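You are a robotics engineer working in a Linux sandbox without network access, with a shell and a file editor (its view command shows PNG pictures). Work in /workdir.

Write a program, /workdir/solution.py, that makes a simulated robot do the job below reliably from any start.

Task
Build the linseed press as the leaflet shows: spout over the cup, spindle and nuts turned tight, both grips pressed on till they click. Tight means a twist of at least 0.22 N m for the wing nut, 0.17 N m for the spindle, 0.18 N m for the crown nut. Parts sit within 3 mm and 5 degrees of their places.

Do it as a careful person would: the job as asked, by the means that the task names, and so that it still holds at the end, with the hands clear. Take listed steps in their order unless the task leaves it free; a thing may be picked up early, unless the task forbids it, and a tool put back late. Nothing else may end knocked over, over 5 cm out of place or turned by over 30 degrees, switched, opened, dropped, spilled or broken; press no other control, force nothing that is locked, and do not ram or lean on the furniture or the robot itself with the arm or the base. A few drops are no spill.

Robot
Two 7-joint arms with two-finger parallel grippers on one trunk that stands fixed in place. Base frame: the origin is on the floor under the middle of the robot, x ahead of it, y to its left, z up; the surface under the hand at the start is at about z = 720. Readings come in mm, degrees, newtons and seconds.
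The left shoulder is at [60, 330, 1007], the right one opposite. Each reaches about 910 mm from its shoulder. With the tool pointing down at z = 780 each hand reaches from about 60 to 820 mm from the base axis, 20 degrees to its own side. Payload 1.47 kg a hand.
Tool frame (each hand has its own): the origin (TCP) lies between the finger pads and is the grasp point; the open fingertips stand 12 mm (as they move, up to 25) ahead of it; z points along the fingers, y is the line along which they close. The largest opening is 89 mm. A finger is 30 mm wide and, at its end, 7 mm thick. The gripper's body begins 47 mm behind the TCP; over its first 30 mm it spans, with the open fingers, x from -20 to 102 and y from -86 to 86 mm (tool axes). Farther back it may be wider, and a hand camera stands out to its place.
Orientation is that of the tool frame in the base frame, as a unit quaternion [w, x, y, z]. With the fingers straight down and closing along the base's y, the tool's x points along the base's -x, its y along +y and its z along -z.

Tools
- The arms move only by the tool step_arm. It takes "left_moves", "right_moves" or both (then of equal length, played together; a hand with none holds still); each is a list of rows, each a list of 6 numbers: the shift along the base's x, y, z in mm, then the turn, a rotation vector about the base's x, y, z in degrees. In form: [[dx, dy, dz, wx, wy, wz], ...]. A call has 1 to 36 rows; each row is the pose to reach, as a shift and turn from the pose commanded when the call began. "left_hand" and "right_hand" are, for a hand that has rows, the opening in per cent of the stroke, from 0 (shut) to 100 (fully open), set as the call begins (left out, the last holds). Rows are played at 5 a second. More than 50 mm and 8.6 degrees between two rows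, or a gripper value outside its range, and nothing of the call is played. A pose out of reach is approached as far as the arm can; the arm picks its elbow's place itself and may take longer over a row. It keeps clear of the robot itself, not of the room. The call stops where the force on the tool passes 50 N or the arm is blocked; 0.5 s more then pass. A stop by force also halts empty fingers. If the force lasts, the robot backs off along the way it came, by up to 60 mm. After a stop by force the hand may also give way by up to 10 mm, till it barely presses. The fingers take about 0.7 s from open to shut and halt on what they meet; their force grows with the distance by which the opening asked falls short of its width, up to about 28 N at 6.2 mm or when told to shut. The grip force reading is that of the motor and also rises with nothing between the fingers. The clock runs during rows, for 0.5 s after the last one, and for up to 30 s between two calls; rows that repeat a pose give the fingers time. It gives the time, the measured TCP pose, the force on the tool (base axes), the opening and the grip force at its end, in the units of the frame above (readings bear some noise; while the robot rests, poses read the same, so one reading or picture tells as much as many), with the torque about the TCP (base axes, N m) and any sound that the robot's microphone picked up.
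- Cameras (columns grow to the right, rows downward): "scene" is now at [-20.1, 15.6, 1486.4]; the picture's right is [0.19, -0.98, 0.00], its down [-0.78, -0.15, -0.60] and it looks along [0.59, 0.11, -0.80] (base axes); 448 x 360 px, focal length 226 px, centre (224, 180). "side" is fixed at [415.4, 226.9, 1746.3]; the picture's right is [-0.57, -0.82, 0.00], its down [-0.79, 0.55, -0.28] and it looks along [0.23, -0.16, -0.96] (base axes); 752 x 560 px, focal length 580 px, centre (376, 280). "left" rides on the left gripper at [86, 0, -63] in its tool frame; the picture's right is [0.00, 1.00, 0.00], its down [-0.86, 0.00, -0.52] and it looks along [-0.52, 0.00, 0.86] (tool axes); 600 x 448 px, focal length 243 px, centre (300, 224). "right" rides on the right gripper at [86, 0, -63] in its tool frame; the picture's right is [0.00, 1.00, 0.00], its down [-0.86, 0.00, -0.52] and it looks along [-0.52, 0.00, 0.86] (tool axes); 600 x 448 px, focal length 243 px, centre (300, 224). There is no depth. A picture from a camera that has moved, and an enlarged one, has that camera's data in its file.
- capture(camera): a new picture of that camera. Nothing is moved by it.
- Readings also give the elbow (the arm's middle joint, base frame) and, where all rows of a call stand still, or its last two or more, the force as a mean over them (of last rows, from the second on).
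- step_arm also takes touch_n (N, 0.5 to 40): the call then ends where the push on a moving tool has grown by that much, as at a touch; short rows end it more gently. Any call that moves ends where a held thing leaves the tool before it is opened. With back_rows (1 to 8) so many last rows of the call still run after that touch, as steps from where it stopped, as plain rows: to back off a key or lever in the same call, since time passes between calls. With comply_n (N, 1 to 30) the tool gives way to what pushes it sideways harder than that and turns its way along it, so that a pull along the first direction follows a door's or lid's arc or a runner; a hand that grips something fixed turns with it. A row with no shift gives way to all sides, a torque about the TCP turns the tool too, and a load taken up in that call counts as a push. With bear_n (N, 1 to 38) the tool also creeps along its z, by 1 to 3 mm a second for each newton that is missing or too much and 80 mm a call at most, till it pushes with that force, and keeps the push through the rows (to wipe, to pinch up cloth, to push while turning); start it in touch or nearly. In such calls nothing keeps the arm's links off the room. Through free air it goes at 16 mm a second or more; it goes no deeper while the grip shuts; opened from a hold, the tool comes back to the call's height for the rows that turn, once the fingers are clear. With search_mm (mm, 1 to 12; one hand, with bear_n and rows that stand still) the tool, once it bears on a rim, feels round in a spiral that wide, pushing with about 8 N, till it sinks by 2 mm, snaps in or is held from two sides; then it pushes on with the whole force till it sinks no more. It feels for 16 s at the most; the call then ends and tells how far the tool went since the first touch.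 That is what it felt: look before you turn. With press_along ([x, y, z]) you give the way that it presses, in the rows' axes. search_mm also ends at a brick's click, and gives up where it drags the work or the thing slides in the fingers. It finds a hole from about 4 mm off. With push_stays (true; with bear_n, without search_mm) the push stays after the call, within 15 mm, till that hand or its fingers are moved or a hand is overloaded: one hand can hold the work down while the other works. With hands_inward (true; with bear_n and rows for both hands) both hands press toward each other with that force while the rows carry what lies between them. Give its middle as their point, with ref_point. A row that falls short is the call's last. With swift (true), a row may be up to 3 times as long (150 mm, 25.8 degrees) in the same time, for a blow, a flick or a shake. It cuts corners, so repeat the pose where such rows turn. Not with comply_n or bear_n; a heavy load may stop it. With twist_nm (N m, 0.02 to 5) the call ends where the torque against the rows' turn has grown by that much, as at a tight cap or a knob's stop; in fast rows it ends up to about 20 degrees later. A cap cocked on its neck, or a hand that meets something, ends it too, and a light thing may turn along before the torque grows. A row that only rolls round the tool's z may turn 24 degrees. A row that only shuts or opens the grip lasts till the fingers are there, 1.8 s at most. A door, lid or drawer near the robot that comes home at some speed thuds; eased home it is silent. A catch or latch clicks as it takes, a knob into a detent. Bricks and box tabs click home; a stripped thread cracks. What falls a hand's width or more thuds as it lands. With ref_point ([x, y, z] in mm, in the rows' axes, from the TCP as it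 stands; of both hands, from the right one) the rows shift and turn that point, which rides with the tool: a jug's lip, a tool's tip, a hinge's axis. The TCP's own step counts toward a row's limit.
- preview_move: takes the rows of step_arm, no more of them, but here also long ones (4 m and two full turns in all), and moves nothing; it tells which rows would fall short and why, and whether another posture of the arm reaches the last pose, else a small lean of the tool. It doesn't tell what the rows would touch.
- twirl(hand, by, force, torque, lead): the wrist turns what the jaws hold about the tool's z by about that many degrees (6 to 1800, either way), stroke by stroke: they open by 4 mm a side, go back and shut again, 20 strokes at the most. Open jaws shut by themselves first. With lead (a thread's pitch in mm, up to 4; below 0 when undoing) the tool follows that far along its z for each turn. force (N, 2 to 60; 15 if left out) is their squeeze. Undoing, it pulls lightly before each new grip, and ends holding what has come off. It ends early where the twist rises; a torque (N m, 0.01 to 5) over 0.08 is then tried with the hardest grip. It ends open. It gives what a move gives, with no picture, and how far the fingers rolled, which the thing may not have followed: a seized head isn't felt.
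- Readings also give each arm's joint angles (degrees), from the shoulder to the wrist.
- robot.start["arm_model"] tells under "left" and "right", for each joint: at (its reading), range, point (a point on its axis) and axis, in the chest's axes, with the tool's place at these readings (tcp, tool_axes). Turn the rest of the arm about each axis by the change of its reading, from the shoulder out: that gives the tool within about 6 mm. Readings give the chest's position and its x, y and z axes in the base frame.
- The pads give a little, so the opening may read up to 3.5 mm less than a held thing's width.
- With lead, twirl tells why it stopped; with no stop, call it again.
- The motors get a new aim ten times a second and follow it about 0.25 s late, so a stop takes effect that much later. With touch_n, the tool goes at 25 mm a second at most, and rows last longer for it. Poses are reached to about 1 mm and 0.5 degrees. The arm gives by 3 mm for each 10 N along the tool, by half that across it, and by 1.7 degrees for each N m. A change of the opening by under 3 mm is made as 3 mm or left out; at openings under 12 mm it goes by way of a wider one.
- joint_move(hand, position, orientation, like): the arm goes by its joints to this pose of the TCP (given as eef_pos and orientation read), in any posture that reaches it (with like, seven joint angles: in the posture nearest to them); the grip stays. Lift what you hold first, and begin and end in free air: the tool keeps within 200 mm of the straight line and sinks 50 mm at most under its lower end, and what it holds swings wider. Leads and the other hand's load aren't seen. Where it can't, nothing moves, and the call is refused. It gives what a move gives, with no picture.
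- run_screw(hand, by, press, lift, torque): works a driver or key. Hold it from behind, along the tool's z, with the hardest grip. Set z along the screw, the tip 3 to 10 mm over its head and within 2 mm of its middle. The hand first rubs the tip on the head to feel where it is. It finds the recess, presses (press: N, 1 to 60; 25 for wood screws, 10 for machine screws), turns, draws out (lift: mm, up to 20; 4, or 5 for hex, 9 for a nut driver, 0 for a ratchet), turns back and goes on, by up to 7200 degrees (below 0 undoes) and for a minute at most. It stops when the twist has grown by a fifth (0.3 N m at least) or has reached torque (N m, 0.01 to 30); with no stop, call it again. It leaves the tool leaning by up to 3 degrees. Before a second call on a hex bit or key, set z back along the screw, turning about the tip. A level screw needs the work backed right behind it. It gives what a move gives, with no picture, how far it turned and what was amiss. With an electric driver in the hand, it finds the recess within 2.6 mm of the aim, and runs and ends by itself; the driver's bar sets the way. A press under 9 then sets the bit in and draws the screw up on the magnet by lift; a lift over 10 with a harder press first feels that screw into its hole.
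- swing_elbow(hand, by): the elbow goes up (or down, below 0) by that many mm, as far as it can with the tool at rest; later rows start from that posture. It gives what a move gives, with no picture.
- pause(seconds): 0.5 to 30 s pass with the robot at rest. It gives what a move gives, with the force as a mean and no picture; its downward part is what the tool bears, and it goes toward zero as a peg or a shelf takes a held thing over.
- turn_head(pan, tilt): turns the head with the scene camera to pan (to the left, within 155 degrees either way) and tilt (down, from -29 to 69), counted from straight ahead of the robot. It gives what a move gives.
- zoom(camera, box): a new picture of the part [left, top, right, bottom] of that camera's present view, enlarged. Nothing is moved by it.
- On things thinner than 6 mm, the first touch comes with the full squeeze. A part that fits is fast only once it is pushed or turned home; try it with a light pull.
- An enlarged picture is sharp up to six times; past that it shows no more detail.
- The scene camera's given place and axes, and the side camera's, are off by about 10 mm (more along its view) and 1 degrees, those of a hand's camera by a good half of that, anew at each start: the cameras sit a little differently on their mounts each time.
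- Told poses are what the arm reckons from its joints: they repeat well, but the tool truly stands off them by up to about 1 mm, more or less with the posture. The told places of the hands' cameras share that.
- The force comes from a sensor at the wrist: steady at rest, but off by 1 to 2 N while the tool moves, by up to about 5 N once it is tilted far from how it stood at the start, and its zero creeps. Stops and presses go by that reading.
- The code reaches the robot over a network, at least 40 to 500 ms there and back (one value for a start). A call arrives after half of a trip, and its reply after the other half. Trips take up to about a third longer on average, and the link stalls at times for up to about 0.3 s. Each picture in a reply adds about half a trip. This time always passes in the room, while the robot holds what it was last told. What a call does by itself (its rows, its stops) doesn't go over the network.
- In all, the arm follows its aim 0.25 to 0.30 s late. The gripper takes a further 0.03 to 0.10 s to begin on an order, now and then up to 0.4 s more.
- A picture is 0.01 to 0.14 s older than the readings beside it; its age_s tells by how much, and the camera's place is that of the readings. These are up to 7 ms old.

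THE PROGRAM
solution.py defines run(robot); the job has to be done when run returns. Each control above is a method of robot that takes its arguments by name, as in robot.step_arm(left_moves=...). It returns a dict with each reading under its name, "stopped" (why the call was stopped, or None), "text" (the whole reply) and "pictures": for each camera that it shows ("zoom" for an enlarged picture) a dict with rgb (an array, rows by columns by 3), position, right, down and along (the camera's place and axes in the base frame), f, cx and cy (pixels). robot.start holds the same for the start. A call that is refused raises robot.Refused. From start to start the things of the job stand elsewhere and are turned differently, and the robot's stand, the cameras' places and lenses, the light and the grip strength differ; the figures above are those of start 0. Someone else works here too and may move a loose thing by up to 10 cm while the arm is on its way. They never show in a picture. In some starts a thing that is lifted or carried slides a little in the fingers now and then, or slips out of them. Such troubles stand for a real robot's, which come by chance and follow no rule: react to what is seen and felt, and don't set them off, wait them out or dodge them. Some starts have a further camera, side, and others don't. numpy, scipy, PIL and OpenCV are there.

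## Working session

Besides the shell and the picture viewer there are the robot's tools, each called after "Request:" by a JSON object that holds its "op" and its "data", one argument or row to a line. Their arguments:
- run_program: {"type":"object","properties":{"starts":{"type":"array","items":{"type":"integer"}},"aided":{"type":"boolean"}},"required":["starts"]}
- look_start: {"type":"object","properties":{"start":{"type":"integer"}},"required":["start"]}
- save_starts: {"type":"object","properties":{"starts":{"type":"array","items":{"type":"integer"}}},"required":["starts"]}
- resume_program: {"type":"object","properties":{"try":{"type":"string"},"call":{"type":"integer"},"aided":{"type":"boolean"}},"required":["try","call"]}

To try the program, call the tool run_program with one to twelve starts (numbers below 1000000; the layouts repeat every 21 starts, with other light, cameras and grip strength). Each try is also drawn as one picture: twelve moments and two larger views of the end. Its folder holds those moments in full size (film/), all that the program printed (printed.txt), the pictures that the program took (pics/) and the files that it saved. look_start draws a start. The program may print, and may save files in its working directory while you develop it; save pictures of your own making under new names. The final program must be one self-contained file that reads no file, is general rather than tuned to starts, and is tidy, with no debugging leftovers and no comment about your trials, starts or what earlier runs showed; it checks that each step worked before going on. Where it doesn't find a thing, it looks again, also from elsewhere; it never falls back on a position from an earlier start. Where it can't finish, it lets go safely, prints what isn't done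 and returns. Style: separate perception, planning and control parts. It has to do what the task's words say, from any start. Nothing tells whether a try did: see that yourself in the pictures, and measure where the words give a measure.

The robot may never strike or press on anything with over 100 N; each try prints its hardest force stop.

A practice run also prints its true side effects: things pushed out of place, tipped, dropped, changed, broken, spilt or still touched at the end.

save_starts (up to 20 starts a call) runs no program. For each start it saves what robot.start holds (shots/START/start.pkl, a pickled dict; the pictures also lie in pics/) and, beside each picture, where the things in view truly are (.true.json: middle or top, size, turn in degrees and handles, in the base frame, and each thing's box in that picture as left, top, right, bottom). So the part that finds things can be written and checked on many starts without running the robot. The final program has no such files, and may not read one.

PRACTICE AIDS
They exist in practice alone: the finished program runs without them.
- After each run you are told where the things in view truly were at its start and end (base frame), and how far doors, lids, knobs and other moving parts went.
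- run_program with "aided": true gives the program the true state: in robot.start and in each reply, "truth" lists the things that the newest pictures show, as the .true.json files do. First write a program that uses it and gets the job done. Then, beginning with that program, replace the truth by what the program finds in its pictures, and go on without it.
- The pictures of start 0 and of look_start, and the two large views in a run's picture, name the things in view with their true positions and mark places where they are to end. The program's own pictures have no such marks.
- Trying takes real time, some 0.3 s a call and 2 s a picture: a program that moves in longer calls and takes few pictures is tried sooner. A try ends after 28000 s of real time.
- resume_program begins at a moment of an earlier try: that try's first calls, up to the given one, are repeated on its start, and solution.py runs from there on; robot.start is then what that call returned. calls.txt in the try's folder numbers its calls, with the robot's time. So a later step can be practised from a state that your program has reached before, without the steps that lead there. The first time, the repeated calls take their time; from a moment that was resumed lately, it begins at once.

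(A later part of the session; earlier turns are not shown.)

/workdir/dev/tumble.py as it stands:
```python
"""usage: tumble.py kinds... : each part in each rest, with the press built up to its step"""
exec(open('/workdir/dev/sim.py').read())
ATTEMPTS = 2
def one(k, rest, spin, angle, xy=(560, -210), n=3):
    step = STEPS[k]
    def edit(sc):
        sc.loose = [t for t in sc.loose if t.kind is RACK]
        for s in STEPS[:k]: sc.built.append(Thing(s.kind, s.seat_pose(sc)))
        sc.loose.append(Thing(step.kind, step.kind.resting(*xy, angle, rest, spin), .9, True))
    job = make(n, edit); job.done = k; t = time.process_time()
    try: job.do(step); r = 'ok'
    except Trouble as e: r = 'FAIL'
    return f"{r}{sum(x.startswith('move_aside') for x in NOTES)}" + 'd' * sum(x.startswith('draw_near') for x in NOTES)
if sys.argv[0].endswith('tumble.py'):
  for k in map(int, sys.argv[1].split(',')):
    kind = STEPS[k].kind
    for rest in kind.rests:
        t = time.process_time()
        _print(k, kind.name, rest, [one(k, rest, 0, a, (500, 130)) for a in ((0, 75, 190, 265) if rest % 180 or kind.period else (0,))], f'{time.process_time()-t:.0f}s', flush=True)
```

```bash
cd /workdir; cat src/k_*
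```

```text
# =============================================================================
# Control: looking, taking, carrying and setting down
# =============================================================================

SURVEY_SHIFTS = ((0, 0), (-50, 70), (-25, -45))


def station(x, y, z=TABLE + 450):
    """The tool pose from which the camera at that point looks down on the table, clear of the fingers."""
    axes = turn(z=180) @ DOWN @ turn(y=18)
    return frame(np.array([x, y, z]) - apply(axes, CAMERA_MOUNT[:3, 3]), axes)


def way_out(tool):
    """The steepest way up that keeps to the plane of the pads."""
    return unit(Z - tool[2, 1] * tool[:3, 1])


class Load:
    """A part between the fingers of an arm, and the plan for it."""

    def __init__(self, arm, thing, plan, in_hand):
        self.arm, self.thing, self.in_hand = arm, thing, in_hand
        self.grasp, self.target, self.opening = plan.grasp, plan.target, plan.release_opening
        self.tries = 0

    @property
    def pose(self):
        return self.arm.pose @ self.in_hand

    @property
    def blocker(self):
        return self.thing.kind.shape, self.pose

    def tool_for(self, pose, period):
        """The tool pose that gives the part this pose, with as little turning as the period allows."""
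        now = self.arm.aim @ self.in_hand
        if period:
            pose = min(alike(period, pose), key=lambda other: distance(other, now)[1])
        else:
            pose = frame(pose[:3, 3], rotation(swing(now[:3, 2], pose[:3, 2])) @ now[:3, :3])
        return pose @ inverse(self.in_hand)

    def aim_at(self, site, terrain):
        """Plans anew for the part as it is held now. Tells whether it can go to the site so."""
        self.grasp = Grasp(inverse(self.in_hand), self.grasp.width)
        (cost,), (self.target,), (self.opening,) = site.rate(self.arm.chain, [self.grasp], terrain, np.array([99.0]))
        return np.isfinite(cost)


class Hands:
    """Both arms at work on the scene. One of them works at a time."""

    def __init__(self, robot):
        self.link = Link(robot)
        self.arms = {side: Arm(self.link, side) for side in ("left", "right")}
        self.chains = {side: arm.chain for side, arm in self.arms.items()}
        self.arm = self.arms["left"]
        self.scene = Scene()
        self.load = None
        self.surveys = 0

    def watch(self, stopped):
        """Raises where a move has lost its load, or should have been free and was stopped."""
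        load = self.load
        if load and (load.arm.width < load.grasp.width - 6 or "left the tool" in self.link.readings["text"]):
            load.thing.pose, self.load = load.pose, None
            self.scene.lose(load.thing)
            raise Trouble(f"the {load.thing.kind.name} slipped out of the fingers")
        if stopped:
            raise Trouble(stopped)

    def router(self, arm, opening=None):
        load = apply(self.load.in_hand, self.load.thing.kind.shape.surface[::5]) if self.load else np.zeros((0, 3))
        return Router(arm.chain, self.scene.terrain(), arm.width if self.load or not opening else opening, load)

    def come_over(self, arm, goal):
        """Goes to where the way on to the goal is straight."""
        router = self.router(arm)
        ends = router.route(arm.aim, goal)
        if ends:
            (first, _), (last, angles) = ends
            if distance(arm.aim, first)[0] > 3:
                self.watch(arm.move(first))
            return self.watch(arm.swing(last, angles))
        first, last = router.top_of(arm.aim), router.top_of(goal)
        postures = router.detour(first, last)
        if postures is None:
            raise Trouble("there is no free way")
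        self.watch(arm.move(first))
        for pose, angles in zip([*arm.chain.forward(postures)[0][:-1], last], postures):
            self.watch(arm.swing(pose, angles))

    def travel(self, arm, goal, openings=()):
        """Goes to a pose. There the fingers get the first of the openings that they have ample room for, or the last."""
        terrain = self.scene.terrain()
        suited = [opening for opening in openings if hand_clear(goal[None], (opening,), terrain, 1)[0]] + list(openings[-1:])
        if suited and suited[0] < arm.width - 3:
            self.watch(arm.move(self.router(arm).top_of(arm.aim)))
            arm.open_to(suited[0])
        self.come_over(arm, goal)
        self.watch(arm.move(goal, 25, settle=2))
        if suited and suited[0] > arm.width + 3:
            arm.open_to(suited[0])

    def park(self, arm):
        rest = station(400, 480 * np.sign(arm.chain.shoulder[1]))
        if distance(arm.aim, rest)[0] > 30:
            self.come_over(arm, rest)

    def use(self, side):
        """The arm of that side, with the other one out of its way."""
        for arm in self.arms.values():
            if arm.side != side:
                self.park(arm)
        self.arm = self.arms[side]
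        return self.arm

    def back_off(self):
        """Gets the working hand clear after a trouble: with its load if that comes along, else open."""
        arm, load = self.arm, self.load
        if load:
            points = apply(load.pose, load.thing.kind.shape.surface[::10])
            stopped = arm.rise(max(HOVER - self.scene.terrain().room(points, 1.5).min(), 0), 5, touch_n=15)
            self.watch(None)
            if not stopped or norm(arm.force) < 8:
                return
            load.thing.pose, self.load = load.pose, None
            self.scene.lose(load.thing)
        arm.open_to(min(arm.width + 14, STROKE))
        arm.rise(35, 10)

    def survey(self, except_for=None):
        """Looks the whole table over, each time from a little elsewhere, and takes stock. Gives sharp views."""
        sharp, whole, (ahead, aside) = [], [], SURVEY_SHIFTS[self.surveys % len(SURVEY_SHIFTS)]
        self.surveys += 1
        for arm in self.arms.values():
            if self.scene.base:
                self.park(arm)
                arm.open_to(STROKE)
            else:
                arm.rise(max(TABLE + 360 - arm.pose[2, 3], 0))
        for x in (750, 440):
            for arm in self.arms.values():
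                self.watch(arm.swing_to(station(x + ahead, (240 + aside) * np.sign(arm.chain.shoulder[1]))))
                if not self.scene.base and x == 750 and arm.eye.calibrate() < 0.55 and self.surveys < 3:
                    raise Trouble("the fingers are not clearly seen")
                sharp.append(arm.eye.wide())
                whole.append(arm.eye.whole())
        self.scene.take_stock(sharp, except_for)
        self.scene.unknown = np.minimum(self.scene.unknown, unknown_heights(whole, self.scene.things))
        return sharp

    def glance(self, spot, except_for):
        """Looks over the table round a spot, if a camera gets there, and takes stock. Gives sharp views."""
        views = []
        with contextlib.suppress(OutOfSight):
            views.append(self.look_from(np.append(spot[:2], TABLE), (380, 440)).wide())
            self.scene.take_stock(views, except_for)
        return views

    def look_from(self, spot, ranges, other_than=None, subject=None):
        """Brings a camera to where it sees a spot freely, from another side than a view did. Gives that eye."""
        poses, ways = viewpoints(spot, ranges)
        cameras = poses[:, :3, 3] + poses[:, :3, :3] @ CAMERA_MOUNT[:3, 3]
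        costs = 0.04 * np.degrees(np.arccos(np.clip(-ways[:, 2], -1, 1))) + 0.008 * np.linalg.norm(cameras - spot, axis=1)
        if other_than:
            costs += 0.3 * np.maximum(40 - np.degrees(np.arccos(np.clip(ways @ unit(spot - other_than.eye), -1, 1))), 0)
        options = []
        for arm in [self.load.arm] if self.load else self.arms.values():
            totals = costs + self.router(arm, STROKE).rate(poses) + 0.003 * np.linalg.norm(poses[:, :3, 3] - arm.aim[:3, 3], axis=1)
            options += [(totals[k], k, arm.side) for k in np.argsort(totals)[:40] if np.isfinite(totals[k])]
        if not options:
            raise OutOfSight("no camera gets a view of that spot")
        patch = spot + [(0, 0, 8), (12, 0, 8), (-12, 0, 8), (0, 12, 8), (0, -12, 8)]
        near = [(shape, inverse(pose)) for shape, pose in self.scene.blockers(subject) if norm((pose[:3, 3] - spot)[:2]) < 200]

        def cost(option):
            hidden = [shape.hides(apply(back, patch), apply(back, cameras[option[1]])) for shape, back in near]
            return option[0] + 6 * np.any([np.zeros(len(patch)), *hidden], axis=0).mean()

        _, k, side = min(options, key=cost)
        arm = self.use(side)
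        self.travel(arm, poses[k], () if self.load else (STROKE,))
        return arm.eye

    def two_views(self, spot, radius, subject=None):
        """Close views of all within the radius of a spot, from two sides."""
        views = []
        for _ in range(2):
            eye = self.look_from(spot, (170 + radius, 250 + radius), views[0] if views else None, subject)
            views.append(eye.close_up(spot[None], radius, self.scene.blockers(subject)))
        return views

    def examine(self, kind, spot, guesses=(), subject=None):
        """The part of that kind that lies in whatever way on the surface at a spot, or None."""
        try:
            views = self.two_views(spot + 8 * Z, kind.shape.radius + 25, subject)
        except OutOfSight:
            return None
        fit = identify(views, kind, spot, guesses)
        return fit and Thing(kind, fit.pose, fit.score, studied=True)

    def search(self, kind, near):
        """Seeks a part: round a spot, then all over the table. Gives it, unless taking stock has found it."""
        scene, count, tried, doubtful = self.scene, self.scene.missing().get(kind, 0), [], []
        for look in (functools.partial(self.glance, near), self.survey):
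            views = look(except_for=kind)
            if scene.missing().get(kind, 0) < max(count, 1):
                return None
            fresh = [spot for spot in scene.hints(views, kind, near) if all(norm(spot - other) > 15 for other in tried)]
            for spot in fresh[:3]:
                tried.append(spot)
                thing = self.examine(kind, spot)
                if thing and thing.convincing:
                    return thing
                if thing and not scene.is_cluttered(thing.middle):
                    doubtful.append(thing)
        if not doubtful:
            raise Trouble(f"the {kind.name} is nowhere to be seen")
        return max(doubtful, key=lambda thing: thing.score)

    def seek(self, lost):
        """Looks for a lost part where it last rested, if it left the hand near there, and then elsewhere."""
        points = apply(lost.rested, lost.kind.shape.surface)
        spot = np.append(apply(lost.rested, lost.kind.shape.middle)[:2], points[:, 2].min())
        if norm((lost.middle - spot)[:2]) < 40:
            thing = self.examine(lost.kind, spot, [lost.rested])
            if thing and thing.convincing:
                return thing
        return self.search(lost.kind, lost.middle)

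    def find_press(self):
        """Seeks the base round where it was."""
        scene, base = self.scene, self.scene.base
        eye = self.look_from(base.pose[:3, 3] + 20 * Z, (420, 480), subject=base)
        held = [self.load.blocker] if self.load else []
        poses = [turned_about(base.pose, base.middle, angle * Z) for angle in range(-48, 49, 4)]
        fit = locate(eye.whole(held), BASE.shape, poses, 130, (4, 4, 0.7, 0, 0, 3), keep=6)
        if fit.evidence > 10:
            scene.move_base(fit.pose)
        if not scene.look_at_press(eye, held):
            raise Trouble("the base is nowhere to be seen")

    def plan(self, thing, target):
        terrain = self.scene.terrain(thing)
        return plan_transfer(thing.kind, picking_site(thing, terrain), target, terrain, self.chains)

    def staging_plan(self, thing, without=(), righting=False):
        """A way to lay a part where it is easier to take, were some other things not there."""
        terrain = self.scene.terrain(thing, *without)
        site = staging_site(thing, terrain, righting)
        return plan_transfer(thing.kind, picking_site(thing, terrain), site, terrain, self.chains)

    def grip(self, arm, goal, plan, kind):
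        """Comes down over a part, in the plane of the pads, and shuts the fingers on it."""
        self.watch(arm.move(moved(goal, 40 * way_out(goal)), 15, opening=plan.pick_opening))
        if arm.move(goal, 5, settle=1, touch_n=5) and arm.pose[2, 3] > goal[2, 3] + 1.5:
            raise Trouble(f"the fingers met something beside the {kind.name}")
        held = arm.pinch(plan.grasp.width) if kind.soft else arm.shut_on(plan.grasp.width)
        if not held:
            raise Trouble(f"the {kind.name} is not properly between the fingers")

    def take(self, thing, plan):
        """Looks at the thing from over it, grips it as planned and lifts it."""
        scene, grasp, before = self.scene, plan.grasp, thing.pose
        arm, rise = self.use(plan.side), picking_site(thing, scene.terrain(thing)).rise
        self.travel(arm, shift(z=rise) @ plan.source @ grasp.pose, (STROKE, plan.pick_opening))
        if not scene.look_at(arm.eye, thing):
            scene.lose(thing)
            raise Trouble(f"the {thing.kind.name} is not where it was")
        if max(distance(before, thing.pose)) > 9:
            raise Trouble(f"the {thing.kind.name} has moved")
        source = thing.pose @ inverse(before) @ plan.source
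        try:
            self.grip(arm, source @ grasp.pose, plan, thing.kind)
        except Trouble:
            scene.lose(thing)
            raise
        scene.loose.remove(thing)
        in_hand = inverse(arm.pose) @ source
        self.load = Load(arm, thing, plan, moved(in_hand, (inverse(grasp.pose) - in_hand)[1, 3] * Y))
        self.watch(arm.rise(rise, 10))

    def carry_over(self, pose):
        """Carries the load, low over the table as far as may be, to where it can come straight down to a pose."""
        arm, goal = self.arm, pose @ inverse(self.load.in_hand)
        foot = self.router(arm).foot(arm.aim, goal)
        if foot is not None:
            self.come_over(arm, foot)
        self.come_over(arm, goal)

    def look_in_hand(self):
        """Follows the load as it slides in the fingers."""
        load, arm = self.load, self.arm
        view = arm.eye.close_up(apply(load.pose, load.thing.kind.shape.surface[::20]), 8, self.scene.blockers())
        fit = sight_in_hand(view, load.thing.kind, arm.pose, load.in_hand)
        if fit.sure or (fit.score > 0.46 and fit.points > 250):
            load.in_hand = inverse(arm.pose) @ fit.pose

    def let_go(self, rise):
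        load, self.load = self.load, None
        self.arm.open_to(load.opening)
        self.arm.move(moved(self.arm.aim, rise * way_out(self.arm.aim)), 15, settle=1)

    def set_down(self):
        """Sets the load on the table as planned."""
        load, arm = self.load, self.arm
        thing, pose = load.thing, load.target
        self.travel(arm, shift(z=25) @ pose @ inverse(load.in_hand))
        self.look_in_hand()
        goal = load.tool_for(pose, thing.kind.period)
        self.watch(arm.move(shift(z=10) @ goal, 10))
        arm.move(shift(z=-3) @ goal, 1.5, touch_n=3)
        self.watch(None)
        self.let_go(45)
        thing.rest_at(thing.kind.settled(pose))
        thing.studied, thing.shifts = False, thing.shifts + 1
        self.scene.add(thing)

    def put_aside(self):
        """Frees the hand of its load: onto a bare spot, or else back to where it lay."""
        load, terrain = self.load, self.scene.terrain()
        if not load.aim_at(staging_site(load.thing, terrain), terrain):
            load.target, load.opening = load.thing.rested, load.grasp.opening(RELEASE_GAPS[-1])
        self.set_down()

    def move_aside(self, thing, righting=False):
        """Lays a part where it is easier to take. Tells whether there is a way to."""
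        plan = self.staging_plan(thing, righting=righting)
        if plan:
            self.take(thing, plan)
            self.set_down()
        return bool(plan)

    def haul(self, thing, plan):
        """Draws a thing over the table as planned. Where it ends has to be seen anew."""
        scene, arm, middle = self.scene, self.use(plan.side), thing.middle
        rise = max(40, thing.points[:, 2].max() - plan.pose[2, 3] + 35)
        self.travel(arm, shift(z=rise) @ plan.pose, (plan.opening,))
        if thing is not scene.base and not scene.look_at(arm.eye, thing):
            return
        goal = moved(plan.pose, (thing.middle - middle) * (1, 1, 0))
        arm.move(shift(z=8) @ goal, 5, touch_n=5)
        arm.move(shift(z=0 if plan.opening else -7) @ goal, 1.5, settle=1, touch_n=5)
        if arm.pose[2, 3] < goal[2, 3] + 4 and not plan.opening:
            arm.play(np.outer(np.clip(np.arange(-2, 23) / 22, 0, 1), [*plan.way, 0, 0, 0]), bear_n=8, press_along=[0, 0, -1])
        elif arm.pose[2, 3] < goal[2, 3] + 4:
            if arm.shut_slowly():
                arm.move(moved(arm.aim, plan.way + Z), 5, settle=1)
            arm.open_to(min(arm.width + 14, plan.opening))
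        thing.rest_at(moved(thing.pose, (arm.pose - goal)[:3, 3] * (1, 1, 0)))
        arm.rise(rise, 10)

    def draw_near(self, thing):
        """Drags or rakes a part that no hand can lift as it lies. Tells whether there is a way to."""
        plan = drag(thing, self.scene.terrain, self.chains) or rake(thing, self.scene.terrain, self.chains)
        if plan:
            self.haul(thing, plan)
            self.scene.lose(thing)
            found = self.seek(thing)
            self.scene.lost.remove(thing)
            if found:
                self.scene.add(found)
        return bool(plan)
```

```bash
cd /workdir; cat src/l_* src/m_*
```

```text
# =============================================================================
# Control: fitting a part to the press
# =============================================================================

FIRMEST_PUSH = 45.0  # N


class Fitter:
    """Puts parts in, screws or presses them home, and checks that they sit."""

    def __init__(self, hands):
        self.hands, self.scene = hands, hands.scene
        self.presses = collections.Counter()

    def read_turn(self, step):
        """Finds how the guide of this step stands turned."""
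        carrier, shape = step.carrier(self.scene), step.turned
        views = self.hands.two_views(apply(carrier.pose, shape.middle), shape.radius + 8, carrier)
        rough = [fit for view in views
                 for fit in sweep(view, shape, [carrier.pose @ turn(z=angle) for angle in range(0, 180, 4)], 2.5, keep=4)]
        fit = max((refine_in_all(views, shape, fit.pose, (1, 1, 1, 0, 0, 5)) for fit in rough), key=lambda fit: fit.score)
        carrier.rest_at(frame(carrier.pose[:3, 3], fit.pose))

    def line_up(self, step):
        """Looks at the held part and its guide. Gives the pose that the part is to have."""
        hands, scene, load = self.hands, self.scene, self.hands.load
        hands.look_in_hand()
        length, angle = distance(load.in_hand, inverse(load.grasp.pose))
        if length > 5 or angle > 8:
            raise Trouble(f"the {step.kind.name} has slid in the fingers")
        guide = step.guide_pose(scene)
        view = hands.arm.eye.close_up(apply(guide, step.guide.surface[::20]), 5,
                                      scene.blockers(step.carrier(scene)) + [load.blocker])
        turning = {BASE.shape: 1.5, RODS: 0.6, BAR.shape: 1.5}.get(step.guide, 0)
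        fit = follow(view, step.guide, guide, 5, (1.5, 1.5, 0.4, 0, 0, turning))
        if fit.sure and step.guide is BASE.shape:
            scene.move_base(fit.pose)
        if fit.sure:
            return fit.pose @ step.seat
        if fit.points > 60 and fit.score < 0.45 and not load.tries:
            hands.find_press()
            raise Trouble(f"the place for the {step.kind.name} is not clearly seen")
        return guide @ step.seat

    def lower(self, step, seat):
        """Lowers the held part into its seat, feeling for the way in. Tells whether it has got there."""
        hands, arm, load = self.hands, self.hands.arm, self.hands.load
        goal = load.tool_for(seat, step.period)
        floor = step.short if step.drops else -4

        def left():
            return load.pose[2, 3] - seat[2, 3] - step.short

        def sink_to(level, stride):
            stopped = arm.move(shift(z=level) @ goal, stride, touch_n=4)
            hands.watch(None)
            return stopped

        hands.watch(arm.move(shift(z=step.entry + 5) @ goal, 5, settle=2))
        stopped = sink_to(max(step.entry - 8, floor), 1.5)
        if not stopped and step.entry - 8 > step.short + 12:
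            stopped = sink_to(step.short + 6, 5)
        if not stopped and step.entry - 8 > floor:
            stopped = sink_to(floor, 1.5)
        before = np.inf
        while stopped and 2.5 < left() < before - 20:
            before = left()
            arm.play(np.zeros((2, 6)), bear_n=6 if step.kind.soft else 8, search_mm=3, press_along=[0, 0, -1])
            hands.watch(None)
        most = np.clip(step.entry - step.short - 1.2, 3, 5)
        if not -6 < left() < most:
            hands.look_in_hand()
        return -6 < left() < most

    def inward(self, pose, most):
        """The level way from a pose towards the middle of the base, cut to a length."""
        way = (self.scene.base.pose - pose)[:3, 3] * (1, 1, 0)
        return way * min(1, most / max(norm(way), 0.1))

    def centre(self):
        """Eases the held part off its seat and nudges the cage with it towards the middle of the base."""
        arm, way = self.hands.arm, self.inward(self.hands.load.pose, 2)
        arm.rise(0.3 + 0.3 * max(arm.force[2] + 1.5, 0))
        arm.move(moved(arm.aim, way), 0.5, settle=1, touch_n=4)

    def insert(self, step):
        """Brings the load onto its guide. A part with a thread stays in the fingers if they can turn it so."""
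        hands, scene, arm, load = self.hands, self.scene, self.hands.arm, self.hands.load
        hover, before = shift(z=step.entry + HOVER) @ load.target, scene.base.pose
        hands.carry_over(hover)
        if not scene.look_at_press(arm.eye, [load.blocker]):
            hands.find_press()
            raise Trouble("the base has moved")
        hands.watch(arm.move(scene.base.pose @ inverse(before) @ hover @ inverse(load.in_hand), 25, settle=2))
        seat = self.line_up(step)
        if step.kind is PUCK:
            seat = moved(seat, self.inward(seat, 0.7))
        clicks, there = hands.link.clicks, self.lower(step, seat)
        clicked = step.snaps and hands.link.clicks > clicks
        if not (clicked or there):
            raise Trouble(f"the {step.kind.name} does not go into its place")
        if step.kind in (RING, PISTON) and not step.drops:
            self.centre()
            seat = frame(load.pose[:3, 3], seat)
        thing, held = load.thing, load.grasp.pose
        level = step.seat_pose(scene)[2, 3] + (0 if step.drops or clicked else step.short)
        thing.rest_at(frame((*seat[:2, 3], level), turn(z=yaw(load.pose if step.thread else seat))))
        if step.thread and lean(held) > 176 and norm(held[:2, 3]) < 1.5 and load.grasp.width == step.kind.holds[0].width:
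            hands.load = None
        else:
            hands.let_go(40)
        scene.built.append(thing)
        return clicked or not (step.thread or step.snaps)

    def reach_for(self, thing, poses, opening, costs=0.0):
        """Brings the fingers, so far open, over a part of the press and looks. Gives the best of the tool poses."""
        hands, scene, top = self.hands, self.scene, thing.kind.shape.high[2] * Z
        costs = {side: costs + 2 * (arm is not hands.arm) for side, arm in hands.arms.items()}
        found = best_reach(poses, costs, opening, scene.terrain(thing), hands.chains, ((0, 0, 35),))
        if not found:
            raise Trouble(f"no hand can get over the {thing.kind.name}")
        arm, goal = hands.use(found[0]), poses[found[1]]
        hands.travel(arm, shift(z=35) @ goal, (opening,))
        view = arm.eye.close_up(thing.points[::20], 10, scene.blockers(thing))
        fit = follow(view, thing.kind.shape, thing.pose, 6, (2, 2, 1.5, 1.5, 1.5, 5 * bool(thing.kind.period)))
        return moved(goal, apply(fit.pose, top) - apply(thing.pose, top)) if fit.sure else goal

    def new_grip(self, thread, centre):
        """Opens the fingers, turns them back round the part, and shuts them upright with the TCP at centre."""
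        hands, arm = self.hands, self.hands.arm
        arm.open_to(thread.opening)
        hands.watch(arm.roll(-thread.stroke if thread.stroke == 180 else arm.roll_left - thread.stroke))
        arm.aim = arm.pose
        hands.watch(arm.move(frame(centre, rotation(swing(arm.aim[:3, 2], -Z)) @ arm.aim[:3, :3]), settle=1))
        arm.open_to(0)

    def tighten(self, thread):
        """Turns on in small steps while the twist rises. Tells the twist that two readings bore out."""
        arm, twists = self.hands.arm, [0.0]
        while len(twists) < 22 and min(twists[-2:]) < thread.aim and (len(twists) < 8 or max(twists) > 0.14):
            self.hands.watch(arm.roll(3))
            twists.append(arm.twist)
        return sorted(twists)[-2]

    def screw(self, step):
        """Turns the part down its thread, stroke by stroke, until it is tight."""
        hands, thing, thread, hold = self.hands, self.scene.built[-1], step.thread, step.kind.holds[0]
        if not -4.5 < hands.arm.width - hold.width < 2:
            poses = fingertips_at(apply(thing.pose, (hold.span[0] + 1.5) * Z), hold.width, yaw(thing.pose) + np.array(hold.turns))
            goal = self.reach_for(thing, poses, thread.opening)
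            hands.arm.move(goal, 5, settle=1, touch_n=5)
            hands.arm.open_to(0)
        arm, travel = hands.arm, thing.pose[2, 3] - step.seat_pose(self.scene)[2, 3]
        top, turned, twist = arm.pose[2, 3], 0.0, 0.0
        while twist < 1.25 * thread.enough and turned * thread.pitch < 360 * (travel + 4):
            if not -4.5 < arm.width - hold.width < 6:
                raise Trouble(f"the {step.kind.name} is not properly between the fingers")
            stroke, before = max(arm.roll_left, 10), arm.roll_left
            sink = np.clip(arm.aim[2, 3] - top + travel, 0, thread.pitch * stroke / 360)
            stopped = arm.roll(stroke, stride=14, twist_nm=0.2, **(dict(sink=sink) if turned else dict(bear_n=3)))
            turned += max(before - arm.roll_left, 20)
            centre = np.append(arm.pose[:2, 3], top - min(turned * thread.pitch / 360, travel))
            if stopped and arm.roll_left < 70:
                self.new_grip(thread, centre)
            if stopped:
                twist = max(twist, self.tighten(thread))
            if twist < 1.25 * thread.enough and arm.roll_left < 110:
                self.new_grip(thread, centre)
        if twist < 1.1 * thread.enough:
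            raise Trouble(f"the {step.kind.name} does not come tight")
        thing.rest_at(frame(step.seat_pose(self.scene)[:3, 3], turn(z=yaw(arm.pose))))
        arm.open_to(thread.opening + 10)
        arm.rise(40, settle=1)

    def press(self, step):
        """Presses the part down its pin with the shut fingertips until it clicks."""
        hands, thing = self.hands, self.scene.built[-1]
        leans, angles = (0, 15, -15, 30), range(0, 360, 30)
        poses = fingertips_at(apply(thing.pose, thing.kind.shape.high[2] * Z), 0, angles, leans)
        goal = self.reach_for(thing, poses, 0, 0.2 * np.abs(np.repeat(leans, len(angles))))
        arm, clicks = hands.arm, hands.link.clicks
        hands.watch(arm.move(shift(z=8) @ goal, 10))
        unloaded = arm.force
        arm.move(shift(z=-8) @ goal, 1.5, touch_n=4)
        while hands.link.clicks == clicks and arm.pose[2, 3] > goal[2, 3] - 9:
            push = arm.force - unloaded
            if push[2] > FIRMEST_PUSH or arm.move(moved(arm.aim, (*0.4 * push[:2], -2.5)), settle=1):
                break
        arm.move(shift(z=35) @ goal, 10)
        arm.open_to(50)
        self.presses[step] += 1
        if hands.link.clicks == clicks and self.presses[step] < 3:
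            raise Trouble(f"the {step.kind.name} has not clicked")
        if hands.link.clicks == clicks:
            print(f"No click was heard from a {step.kind.name}.")
        thing.rest_at(step.seat_pose(self.scene))

    def check(self, step):
        """Makes sure that the part sits in its place, with a look from the hand and more looks if need be."""
        hands, scene, thing, kind = self.hands, self.scene, self.scene.built[-1], step.kind
        view = hands.arm.eye.close_up(thing.points[::20], 10, scene.blockers(thing))
        turns = range(-30, 31, 10) if step.thread and kind.period else (0,)
        fit = follow(view, kind.shape, thing.pose, 5, (2, 2, 2, 1.5, 1.5, 4 * bool(kind.period)), turns)
        height = step.height_of(fit.pose, scene)
        if fit.sure and height is not None and abs(height - 1.5) < 4:
            return
        guesses = [thing.pose, fit.pose, shift(z=step.short or 4) @ thing.pose]
        seen = hands.examine(kind, thing.pose[:3, 3], guesses, subject=thing)
        height = seen and step.height_of(seen.pose, scene)
        if not ((fit.score > 0.35 and not seen) or (height is not None and abs(height - 1.5) < 4)):
            raise Trouble(f"the {kind.name} does not sit in its place")


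# =============================================================================
# Control: the job
# =============================================================================

ATTEMPTS = 9  # for each step
HAULS = 7


class Job:
    """Goes through the leaflet step by step, and looks and tries again after any trouble."""

    def __init__(self, robot):
        self.hands = Hands(robot)
        self.scene = self.hands.scene
        self.fitter = Fitter(self.hands)
        self.shifts_left = collections.Counter({kind: 4 for kind in KINDS})
        self.hauls = collections.Counter()
        self.done = 0

    def persist(self, action, *arguments):
        for attempt in range(ATTEMPTS):
            try:
                if attempt:
                    self.hands.back_off()
                return action(*arguments)
            except Trouble:
                if attempt == ATTEMPTS - 1:
                    raise

    def find_lost(self, step):
        """Seeks what has slipped or is gone. The part for this step may be on its guide."""
        hands, scene = self.hands, self.scene
        while scene.lost and not hands.load:
            lost, seat, thing = scene.lost[0], step.seat_pose(scene), None
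            kind = lost.kind
            if kind is step.kind and norm((lost.middle - seat[:3, 3])[:2]) < 25:
                guesses = [shift(z=height) @ seat @ turn(z=angle) for height in {0, step.short / 2, step.short}
                           for angle in range(0, kind.period if step.thread and kind.period else 1, 15)]
                thing = hands.examine(kind, seat[:3, 3], guesses)
            thing = thing or hands.seek(lost)
            scene.lost.pop(0)
            height = thing and step.height_of(thing.pose, scene)
            if kind is step.kind and height is not None and -4 < height < (0 if step.drops else step.short) + 5.5:
                thing.rest_at(frame(seat[:3, 3] + max(height - 1, 0) * Z * bool(step.thread or step.snaps),
                                    turn(z=yaw(thing.pose if step.thread else seat))))
                scene.built.append(thing)
            elif thing:
                scene.add(thing)

    def free(self, things):
        """Does something to make one of these parts easier to take. Tells whether there was anything to do."""
        hands, scene = self.hands, self.scene
        tipped = [thing for thing in things if thing.shifts and lean(thing.pose) > thing.kind.staged[0] + 15]
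        things = [thing for thing in things if thing.shifts < 4]
        if any(hands.move_aside(thing, righting=True) for thing in tipped) or any(map(hands.move_aside, things)):
            return True
        for thing in things:
            others = sorted((other for other in scene.loose if other is not thing and other.kind.holds),
                            key=lambda other: norm(other.middle - thing.middle) - other.kind.shape.radius)
            if hands.staging_plan(thing, others):
                needless = []
                for other in reversed(others[:6]):
                    rest = [some for some in others if some is not other and some not in needless]
                    needless += [other] * bool(hands.staging_plan(thing, rest))
                if any(hands.move_aside(other) for other in others[:6] if other not in needless):
                    return True
        self.hauls[self.done] += 1
        return self.hauls[self.done] <= HAULS and any(map(hands.draw_near, things))

    def fetch(self, step):
        """Gets a part for this step into a hand, with a grasp that suits its seat."""
        hands, scene = self.hands, self.scene
        for turn_number in range(5):
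            things = [thing for thing in scene.loose if thing.kind is step.kind]
            if not things and not scene.lost:
                scene.lost.append(Thing(step.kind, scene.base.pose @ shift(0, 100)))
            if scene.lost:
                raise Trouble(f"the {step.kind.name} has to be sought")
            plans = [(hands.plan(thing, step.site(scene)), thing) for thing in things]
            plan, thing = min(((plan, thing) for plan, thing in plans if plan), key=lambda entry: entry[0].cost, default=(None, None))
            easy = plan and (turn_number or plan.cost < 23 + 0.05 * lean(thing.pose))
            if easy or (plan and not hands.move_aside(thing)):
                return hands.take(thing, plan)
            if not plan and not self.free(things):
                hands.survey()
                for thing in [thing for thing in scene.loose if thing.kind is step.kind and not thing.studied]:
                    scene.lose(thing)
                break
        raise Trouble(f"there is no way to take the {step.kind.name}")

    def attempt(self, step):
        hands, scene, fitter = self.hands, self.scene, self.fitter
        load, home = hands.load, False
        if load:
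            load.tries += 1
            if load.thing.kind is not step.kind or load.tries > 2 or not load.aim_at(step.site(scene), scene.terrain()):
                hands.put_aside()
        self.find_lost(step)
        if len(scene.built) == self.done:
            if not hands.load:
                self.make_room()
                if step.turned:
                    fitter.read_turn(step)
                self.fetch(step)
            home = fitter.insert(step)
        try:
            if step.thread:
                fitter.screw(step)
            elif step.snaps and not home:
                fitter.press(step)
            fitter.check(step)
        except Trouble:
            scene.lose(scene.built[-1])
            raise

    def do(self, step):
        self.persist(self.attempt, step)
        self.done += 1

    def prepare(self):
        self.hands.survey()
        if self.scene.missing():
            self.hands.survey()
        if not self.scene.base:
            raise Trouble("the base is nowhere to be seen")

    def draw_base_near(self):
        """Draws the base a little nearer if a rod stands out of reach, past no loose part."""
        hands, scene = self.hands, self.scene
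        if hands.load:
            hands.put_aside()
        self.find_lost(STEPS[0])
        plan = base_haul(scene, hands.chains)
        if plan:
            swept = Terrain(scene.unknown, [scene.base.points + share * plan.way for share in (0.5, 1)])
            for thing in [thing for thing in scene.loose if swept.room(thing.points[::10] + 14 * Z, 12).min() < 0]:
                if thing.kind.holds:
                    hands.move_aside(thing)
            hands.haul(scene.base, plan)
            hands.find_press()

    def make_room(self):
        """Moves the parts that the press would hem in, as far as they can be got at by now."""
        things = hemmed_in(self.scene, self.hands.chains, [kind for kind in KINDS if self.shifts_left[kind] > 0])
        self.shifts_left = collections.Counter({thing.kind: self.shifts_left[thing.kind] for thing in things})
        for thing in things:
            self.shifts_left[thing.kind] -= self.hands.move_aside(thing) or self.hands.draw_near(thing)

    def look_over(self):
        """Looks at the finished press from two sides, and names the parts that are in sight but not in their places."""
        scene = self.scene
        views = self.hands.two_views(scene.base.pose[:3, 3] + 120 * Z, 170, scene.base)
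        amiss = [thing.kind.name for thing in scene.built if (scene.score_in(views, thing) or 1) < 0.35]
        print("Not seen in place at the end: " + ", ".join(amiss) if amiss else "The press is built.")

    def clear_off(self):
        """Lets go safely of anything held and takes both hands away."""
        hands = self.hands
        if hands.load:
            hands.put_aside()
        hands.park(hands.arm)
        for arm in hands.arms.values():
            hands.park(arm)

    def run(self):
        try:
            if not self.scene.base:
                self.persist(self.prepare)
            if not self.done:
                self.persist(self.draw_base_near)
            for step in STEPS[self.done:]:
                self.do(step)
            self.persist(self.look_over)
        except Trouble as trouble:
            left = ", ".join(step.kind.name for step in STEPS[self.done:])
            print(f"Stopped because {trouble}. Not fitted: {left or 'nothing'}.")
            with contextlib.suppress(Trouble):
                self.hands.back_off()
        try:
            self.persist(self.clear_off)
        except Trouble as trouble:
            print(f"The hands could not be taken away because {trouble}.")


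def run(robot):
    Job(robot).run()
```

```bash
cd /workdir; cat dev/hooks.py dev/run.py; timeout 500 python3 dev/tumble.py 10,13 2>&1 | cut -c1-200 | tail -50
```

```text
# ---------------- development hooks (not part of the final program) ----------------
import pickle, time, os, json, traceback, sys
np.set_printoptions(precision=2, suppress=True, linewidth=220)
_log = open("log.txt", "w", buffering=1)
CALLS = [0]
def LOG(*a):
    print(f"[{CALLS[0]}]", *a, file=_log)
class Spy:
    def __init__(s, robot, start=None):
        s._r = robot; s.start = start or robot.start; s.Refused = robot.Refused; s.truth = None; s.side = 'left'
    def __getattr__(s, name):
        f = getattr(s._r, name)
        def g(**k):
            CALLS[0] += 1
            try: r = f(**k)
            except s.Refused as e:
                CALLS[0] -= 1; LOG(name, 'REFUSED', e); raise
            if r.get('truth'): s.truth = r['truth']
            if 't' in r and name not in ('zoom', 'capture'):
                h = k.get('hand') or ('left' if 'left_moves' in k else 'right' if 'right_moves' in k else s.side); s.side = h
                kk = {a: b for a, b in k.items() if not a.endswith('_moves') and a not in ('orientation', 'like', 'hand')}
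                rows = k.get(h + '_moves')
                extra = [l for l in r['text'].split('\n') if not re.match(r'(t:|left_|right_|chest|head pan|truth|stopped|(left|right) joints allow)', l)]
                LOG(f"{r['t']:.1f}", name, h[0], f"{len(rows)}x{np.array(rows[-1])}" if rows else '', {a: (np.round(b, 1).tolist() if not isinstance(b, (str, bool)) else b) for a, b in kk.items()} or '',
                    '->', r[h + '_eef_pos'], 'F', r[h + '_contact_force'], *(('M', r[h + '_moment']) if norm(r[h + '_moment']) > .15 else ()), 'w', r[h + '_gripper_width'], *(('gf', r[h + '_gripper_force']) if h + '_hand' in k else ()),
                    np.round(r[h + '_joint angles']).astype(int).tolist() if name == 'joint_move' or r['stopped'] else '', 'STOP ' + r['stopped'].replace('the commanded pose is now the measured one', '').replace('the force on the tool changed by as much as was asked', 'touch').replace('stopped ', '') if r['stopped'] else '', ' | '.join(extra)[:400])
            return r
        return g
def DRAW(view, items, label='', gamma=.7):
    im = np.ascontiguousarray((255 * (view.rgb[..., ::-1] / 255.) ** gamma).astype(np.uint8))
    for shape, pose in items:
        o = Outline(view, shape, pose)
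        if not len(o): continue
        for p, s in zip(o.pixels, o.agreement()):
            cv2.circle(im, tuple(np.round(p * 8).astype(int)), 7, (0, 255, 0) if s > .5 else (0, 0, 255), -1, cv2.LINE_AA, 3)
    cv2.putText(im, f"{CALLS[0]} {label}", (5, 18), 0, .55, (0, 255, 255), 2)
    os.makedirs('dbg', exist_ok=True)
    cv2.imwrite(f"dbg/{CALLS[0]:04d}_{label.split(':')[0].replace(' ', '_')}.jpg", im, [cv2.IMWRITE_JPEG_QUALITY, 88])
KIND = {k.name: k for k in KINDS}
def dump_scene(sc):
    return dict(base=sc.base.pose if sc.base else None, built=[(t.kind.name, t.pose) for t in sc.built], loose=[(t.kind.name, t.pose, t.score) for t in sc.loose], unknown=sc.unknown, lost2=[(t.kind.name, t.pose, t.rested) for t in sc.lost])
def load_scene(d):
    sc = Scene(); sc.base = Thing(BASE, d['base']); sc.built = [Thing(KIND[n], p) for n, p in d['built']]
    sc.loose = [Thing(KIND[n], p, s) for n, p, s in d['loose']]; sc.unknown = d['unknown']
    for n, p, r in d.get('lost2', []):
        t = Thing(KIND[n], r); sc.lost.append(t)
        if not np.allclose(p, r): t.pose = p
    return sc
def judge(truth):
    by = collections.defaultdict(list)
    for t in truth or []: by[t['name']].append(t)
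    if not by['press base']: return 'no truth'
    b = by['press base'][0]; P = frame((*b['centre'][:2], 720), turn(z=b['yaw'])) @ shift(0, 25); back = inverse(P)
    out = []
    for name, ts in by.items():
        for t in sorted(ts, key=lambda t: t['centre'][2]):
            p = apply(back, t['centre'])
            if name == 'press base' or norm(p[:2]) > 120: continue
            LOG('TRUTH', name, p.round(1), t.get('foot_top_z'), 'yaw', round(wrap(t['yaw'] - b['yaw'])), 'tilt', t.get('tilt'))
            if name in ('drain plate', 'cage ring', 'linseed puck', 'press piston'): out.append(f'{norm(p[:2]):.1f}')
            if (t.get('tilt') or 0) > 2 and t['tilt'] < 178: out.append(f'TILT {name} {t["tilt"]}')
    return ' '.join(out)
_score_in = Scene.score_in
def _si(self, views, thing):
    r = _score_in(self, views, thing)
    if sys._getframe(2).f_code.co_name == 'look_over' or sys._getframe(1).f_code.co_name == 'look_over': LOG('FINAL', thing.kind.name, r and round(r, 2))
    return r
Scene.score_in = _si

def _wrap_fit(name):
    f = globals()[name]
    def g(views, shape, pose, *a, **k):
        DEPTH[0] += 1
        try: fit = f(views, shape, pose, *a, **k)
        finally: DEPTH[0] -= 1
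        caller = sys._getframe(1).f_code.co_name
        if not DEPTH[0] and caller not in ('sight', 'score_in', 'calibrate'):
            vs = views if isinstance(views, list) else [views]
            sh = shape.shape if isinstance(shape, Kind) else shape
            nm = next((k_.name for k_ in KINDS if k_.shape is sh), 'guide')
            if name == 'identify':
                LOG('  FIT identify', nm, 'spot', pose, *((f'{fit.score:.2f} n={fit.points}', 'mid', apply(fit.pose, sh.middle), 'lean %.0f' % lean(fit.pose)) if fit else ('NONE',)))
                for i, v in enumerate(vs): DRAW(v, [(sh, fit.pose)] if fit else [], f'identify{i} {nm}: {fit and round(fit.score, 2)}')
                return fit
            p0 = pose @ a[0] if name == 'sight_in_hand' else (pose[0] if isinstance(pose, list) else pose)
            d = apply(fit.pose, sh.middle) - apply(p0, sh.middle); w = rotation_vector(fit.pose @ inverse(p0))
            LOG('  FIT', caller, nm, f'{fit.score:.2f} n={fit.points}', 'at', fit.pose[:3, 3].round(1), 'd', d.round(1), 'w', w.round(1), *(('yaw %.1f' % yaw(fit.pose),) if name == 'refine_in_all' else ()))
            if name != 'refine_in_all': DRAW(vs[0], [(sh, fit.pose)], f'{caller} {nm}: {fit.score:.2f}')
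        return fit
    globals()[name] = g
DEPTH = [0]
for _n in ('refine', 'locate', 'sight_in_hand', 'follow', 'identify', 'refine_in_all'): _wrap_fit(_n)
_plan = plan_transfer
def plan_transfer(kind, *a, **k):
    t = time.process_time(); p = _plan(kind, *a, **k)
    LOG('PLAN', kind.name, f'{time.process_time()-t:.1f}s', p and (p.side, round(float(p.cost), 1), 'lean', round(180 - lean(p.source @ p.grasp.pose)), round(180 - lean(p.target @ p.grasp.pose)), 'tcp', p.grasp.pose[:3, 3].round().tolist(), 'w', p.grasp.width, 'from', p.source[:3, 3].round().tolist(), 'to', p.target[:3, 3].round().tolist(), round(lean(p.target)), float(p.pick_opening), float(p.release_opening)))
    return p
def _log_result(cls, name, fmt):
    f = getattr(cls, name)
    def g(self, *a, **k):
        r = f(self, *a, **k); LOG('  ' + name.upper(), fmt(self, r, *a)); return r
    setattr(cls, name, g)
_log_result(Fitter, 'lower', lambda s, r, step, seat: f'{r} {s.hands.load.pose[2, 3] - seat[2, 3]:.1f} (short {step.short})')
_log_result(Fitter, 'tighten', lambda s, r, t: f'{r:.2f}')
_log_result(Scene, 'hints', lambda s, r, *a: [p.round().tolist() for p in r[:5]])
_log_result(Scene, 'take_stock', lambda s, r, *a: {k.name: n for k, n in s.missing().items()})
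_log_result(Eye, 'calibrate', lambda s, r: f'{r:.2f}')
_T = Trouble.__init__
TROUBLES = []
def _ti(self, *a):
    LOG('TROUBLE', *a); 'found no way' in str(a[0]) or TROUBLES.append(f'{CALLS[0]}:' + ' '.join(str(a[0]).replace('the ', '').split()[:4])); _T(self, *a)
Trouble.__init__ = _ti
_do = Job.do
class Enough(BaseException): pass
def checkpoint(job):
    h = job.hands; l = h.load
    pickle.dump(dict(scene=dump_scene(job.scene), mounts={s: a_.eye.mount for s, a_ in h.arms.items()}, aims={s: a_.aim for s, a_ in h.arms.items()}, start=ORIG[0], calls=CALLS[0], done=job.done, arm=h.arm.side,
                     load=l and (l.thing.kind.name, l.thing.rested, l.in_hand, l.grasp.pose, l.grasp.width, l.target, l.opening, l.tries)), open(f'ck_{CALLS[0]}.pkl', 'wb'))
def _do2(self, step, *a, **k):
    JOB[0] = self; checkpoint(self)
    LOG('=========== STEP', self.done, step.kind.name, 'cpu %.0f' % time.process_time(), 'wall %.0f' % (time.time() - T0))
    if self.done >= CFG.get('until', 99): raise Enough()
    return _do(self, step, *a, **k)
Job.do = _do2
_back = Hands.back_off
def _back2(self):
    if JOB[0]: checkpoint(JOB[0])
    if len(TROUBLES) > CFG.get('troubles', 12): raise Enough()
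    return _back(self)
Hands.back_off = _back2
CFG = json.load(open('/workdir/dev/cfg.json')); ORIG = [None]; JOB = [None]; T0 = time.time()
def run(robot):
    ck = pickle.load(open('/workdir/runs/' + CFG['resume'], 'rb')) if CFG.get('resume') else None
    ORIG[0] = ck['start'] if ck else dict(robot.start)
    spy = Spy(robot, ORIG[0]); job = JOB[0] = Job(spy); h = job.hands
    try:
        if ck:
            CALLS[0] = ck['calls']; job.scene.__dict__.update(load_scene(ck['scene']).__dict__)
            job.done = ck.get('done', len(job.scene.built)); h.arm = h.arms[ck.get('arm', 'right')]
            for s, a in h.arms.items(): a.eye.mount = ck['mounts'][s]
            CALLS[0] += 1; h.link.readings = robot.pause(seconds=0.5)
            for s, a in h.arms.items(): a.aim = ck['aims'][s] if 'aims' in ck else a.pose
            if ck.get('load'):
                n, p, ih, gp, gw, tg, op, tr = ck['load']
                h.load = Load(h.arm, Thing(KIND[n], p), Transfer(0, h.arm.side, Grasp(gp, gw), p, 0, tg, op), ih); h.load.tries = tr
            if CFG.get('back'): h.back_off()
        if CFG.get('script'): exec(open('/workdir/dev/' + CFG['script']).read(), dict(globals(), job=job, hands=h, scene=job.scene, robot=spy))
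        else: job.run()
    except Enough: pass
    except Exception:
        LOG(traceback.format_exc()); print(traceback.format_exc()[-150:])
    checkpoint(job)
    if job.done == 20: print('off', judge(spy.truth))
    print('done', job.done, 'calls', CALLS[0], 'cpu %.0f' % time.process_time(), 'wall %.0f' % (time.time() - T0), TROUBLES)
10 crosshead 0 ['ok0', 'ok0', 'ok0', 'ok0'] 4s
10 crosshead 90 ['ok2', 'ok2', 'ok2', 'ok2'] 29s
10 crosshead 180 ['FAIL0ddddddd', 'FAIL0ddddddd', 'FAIL0ddddddd', 'FAIL0ddddddd'] 128s
13 wing nut 0 ['ok0', 'ok0', 'ok0', 'ok0'] 3s
13 wing nut 132 ['ok2', 'ok2', 'ok2', 'ok2'] 10s
13 wing nut 90 ['ok1', 'ok1', 'ok1', 'ok1'] 8s
13 wing nut 180 ['ok3', 'ok3', 'ok3', 'ok3'] 18s
```

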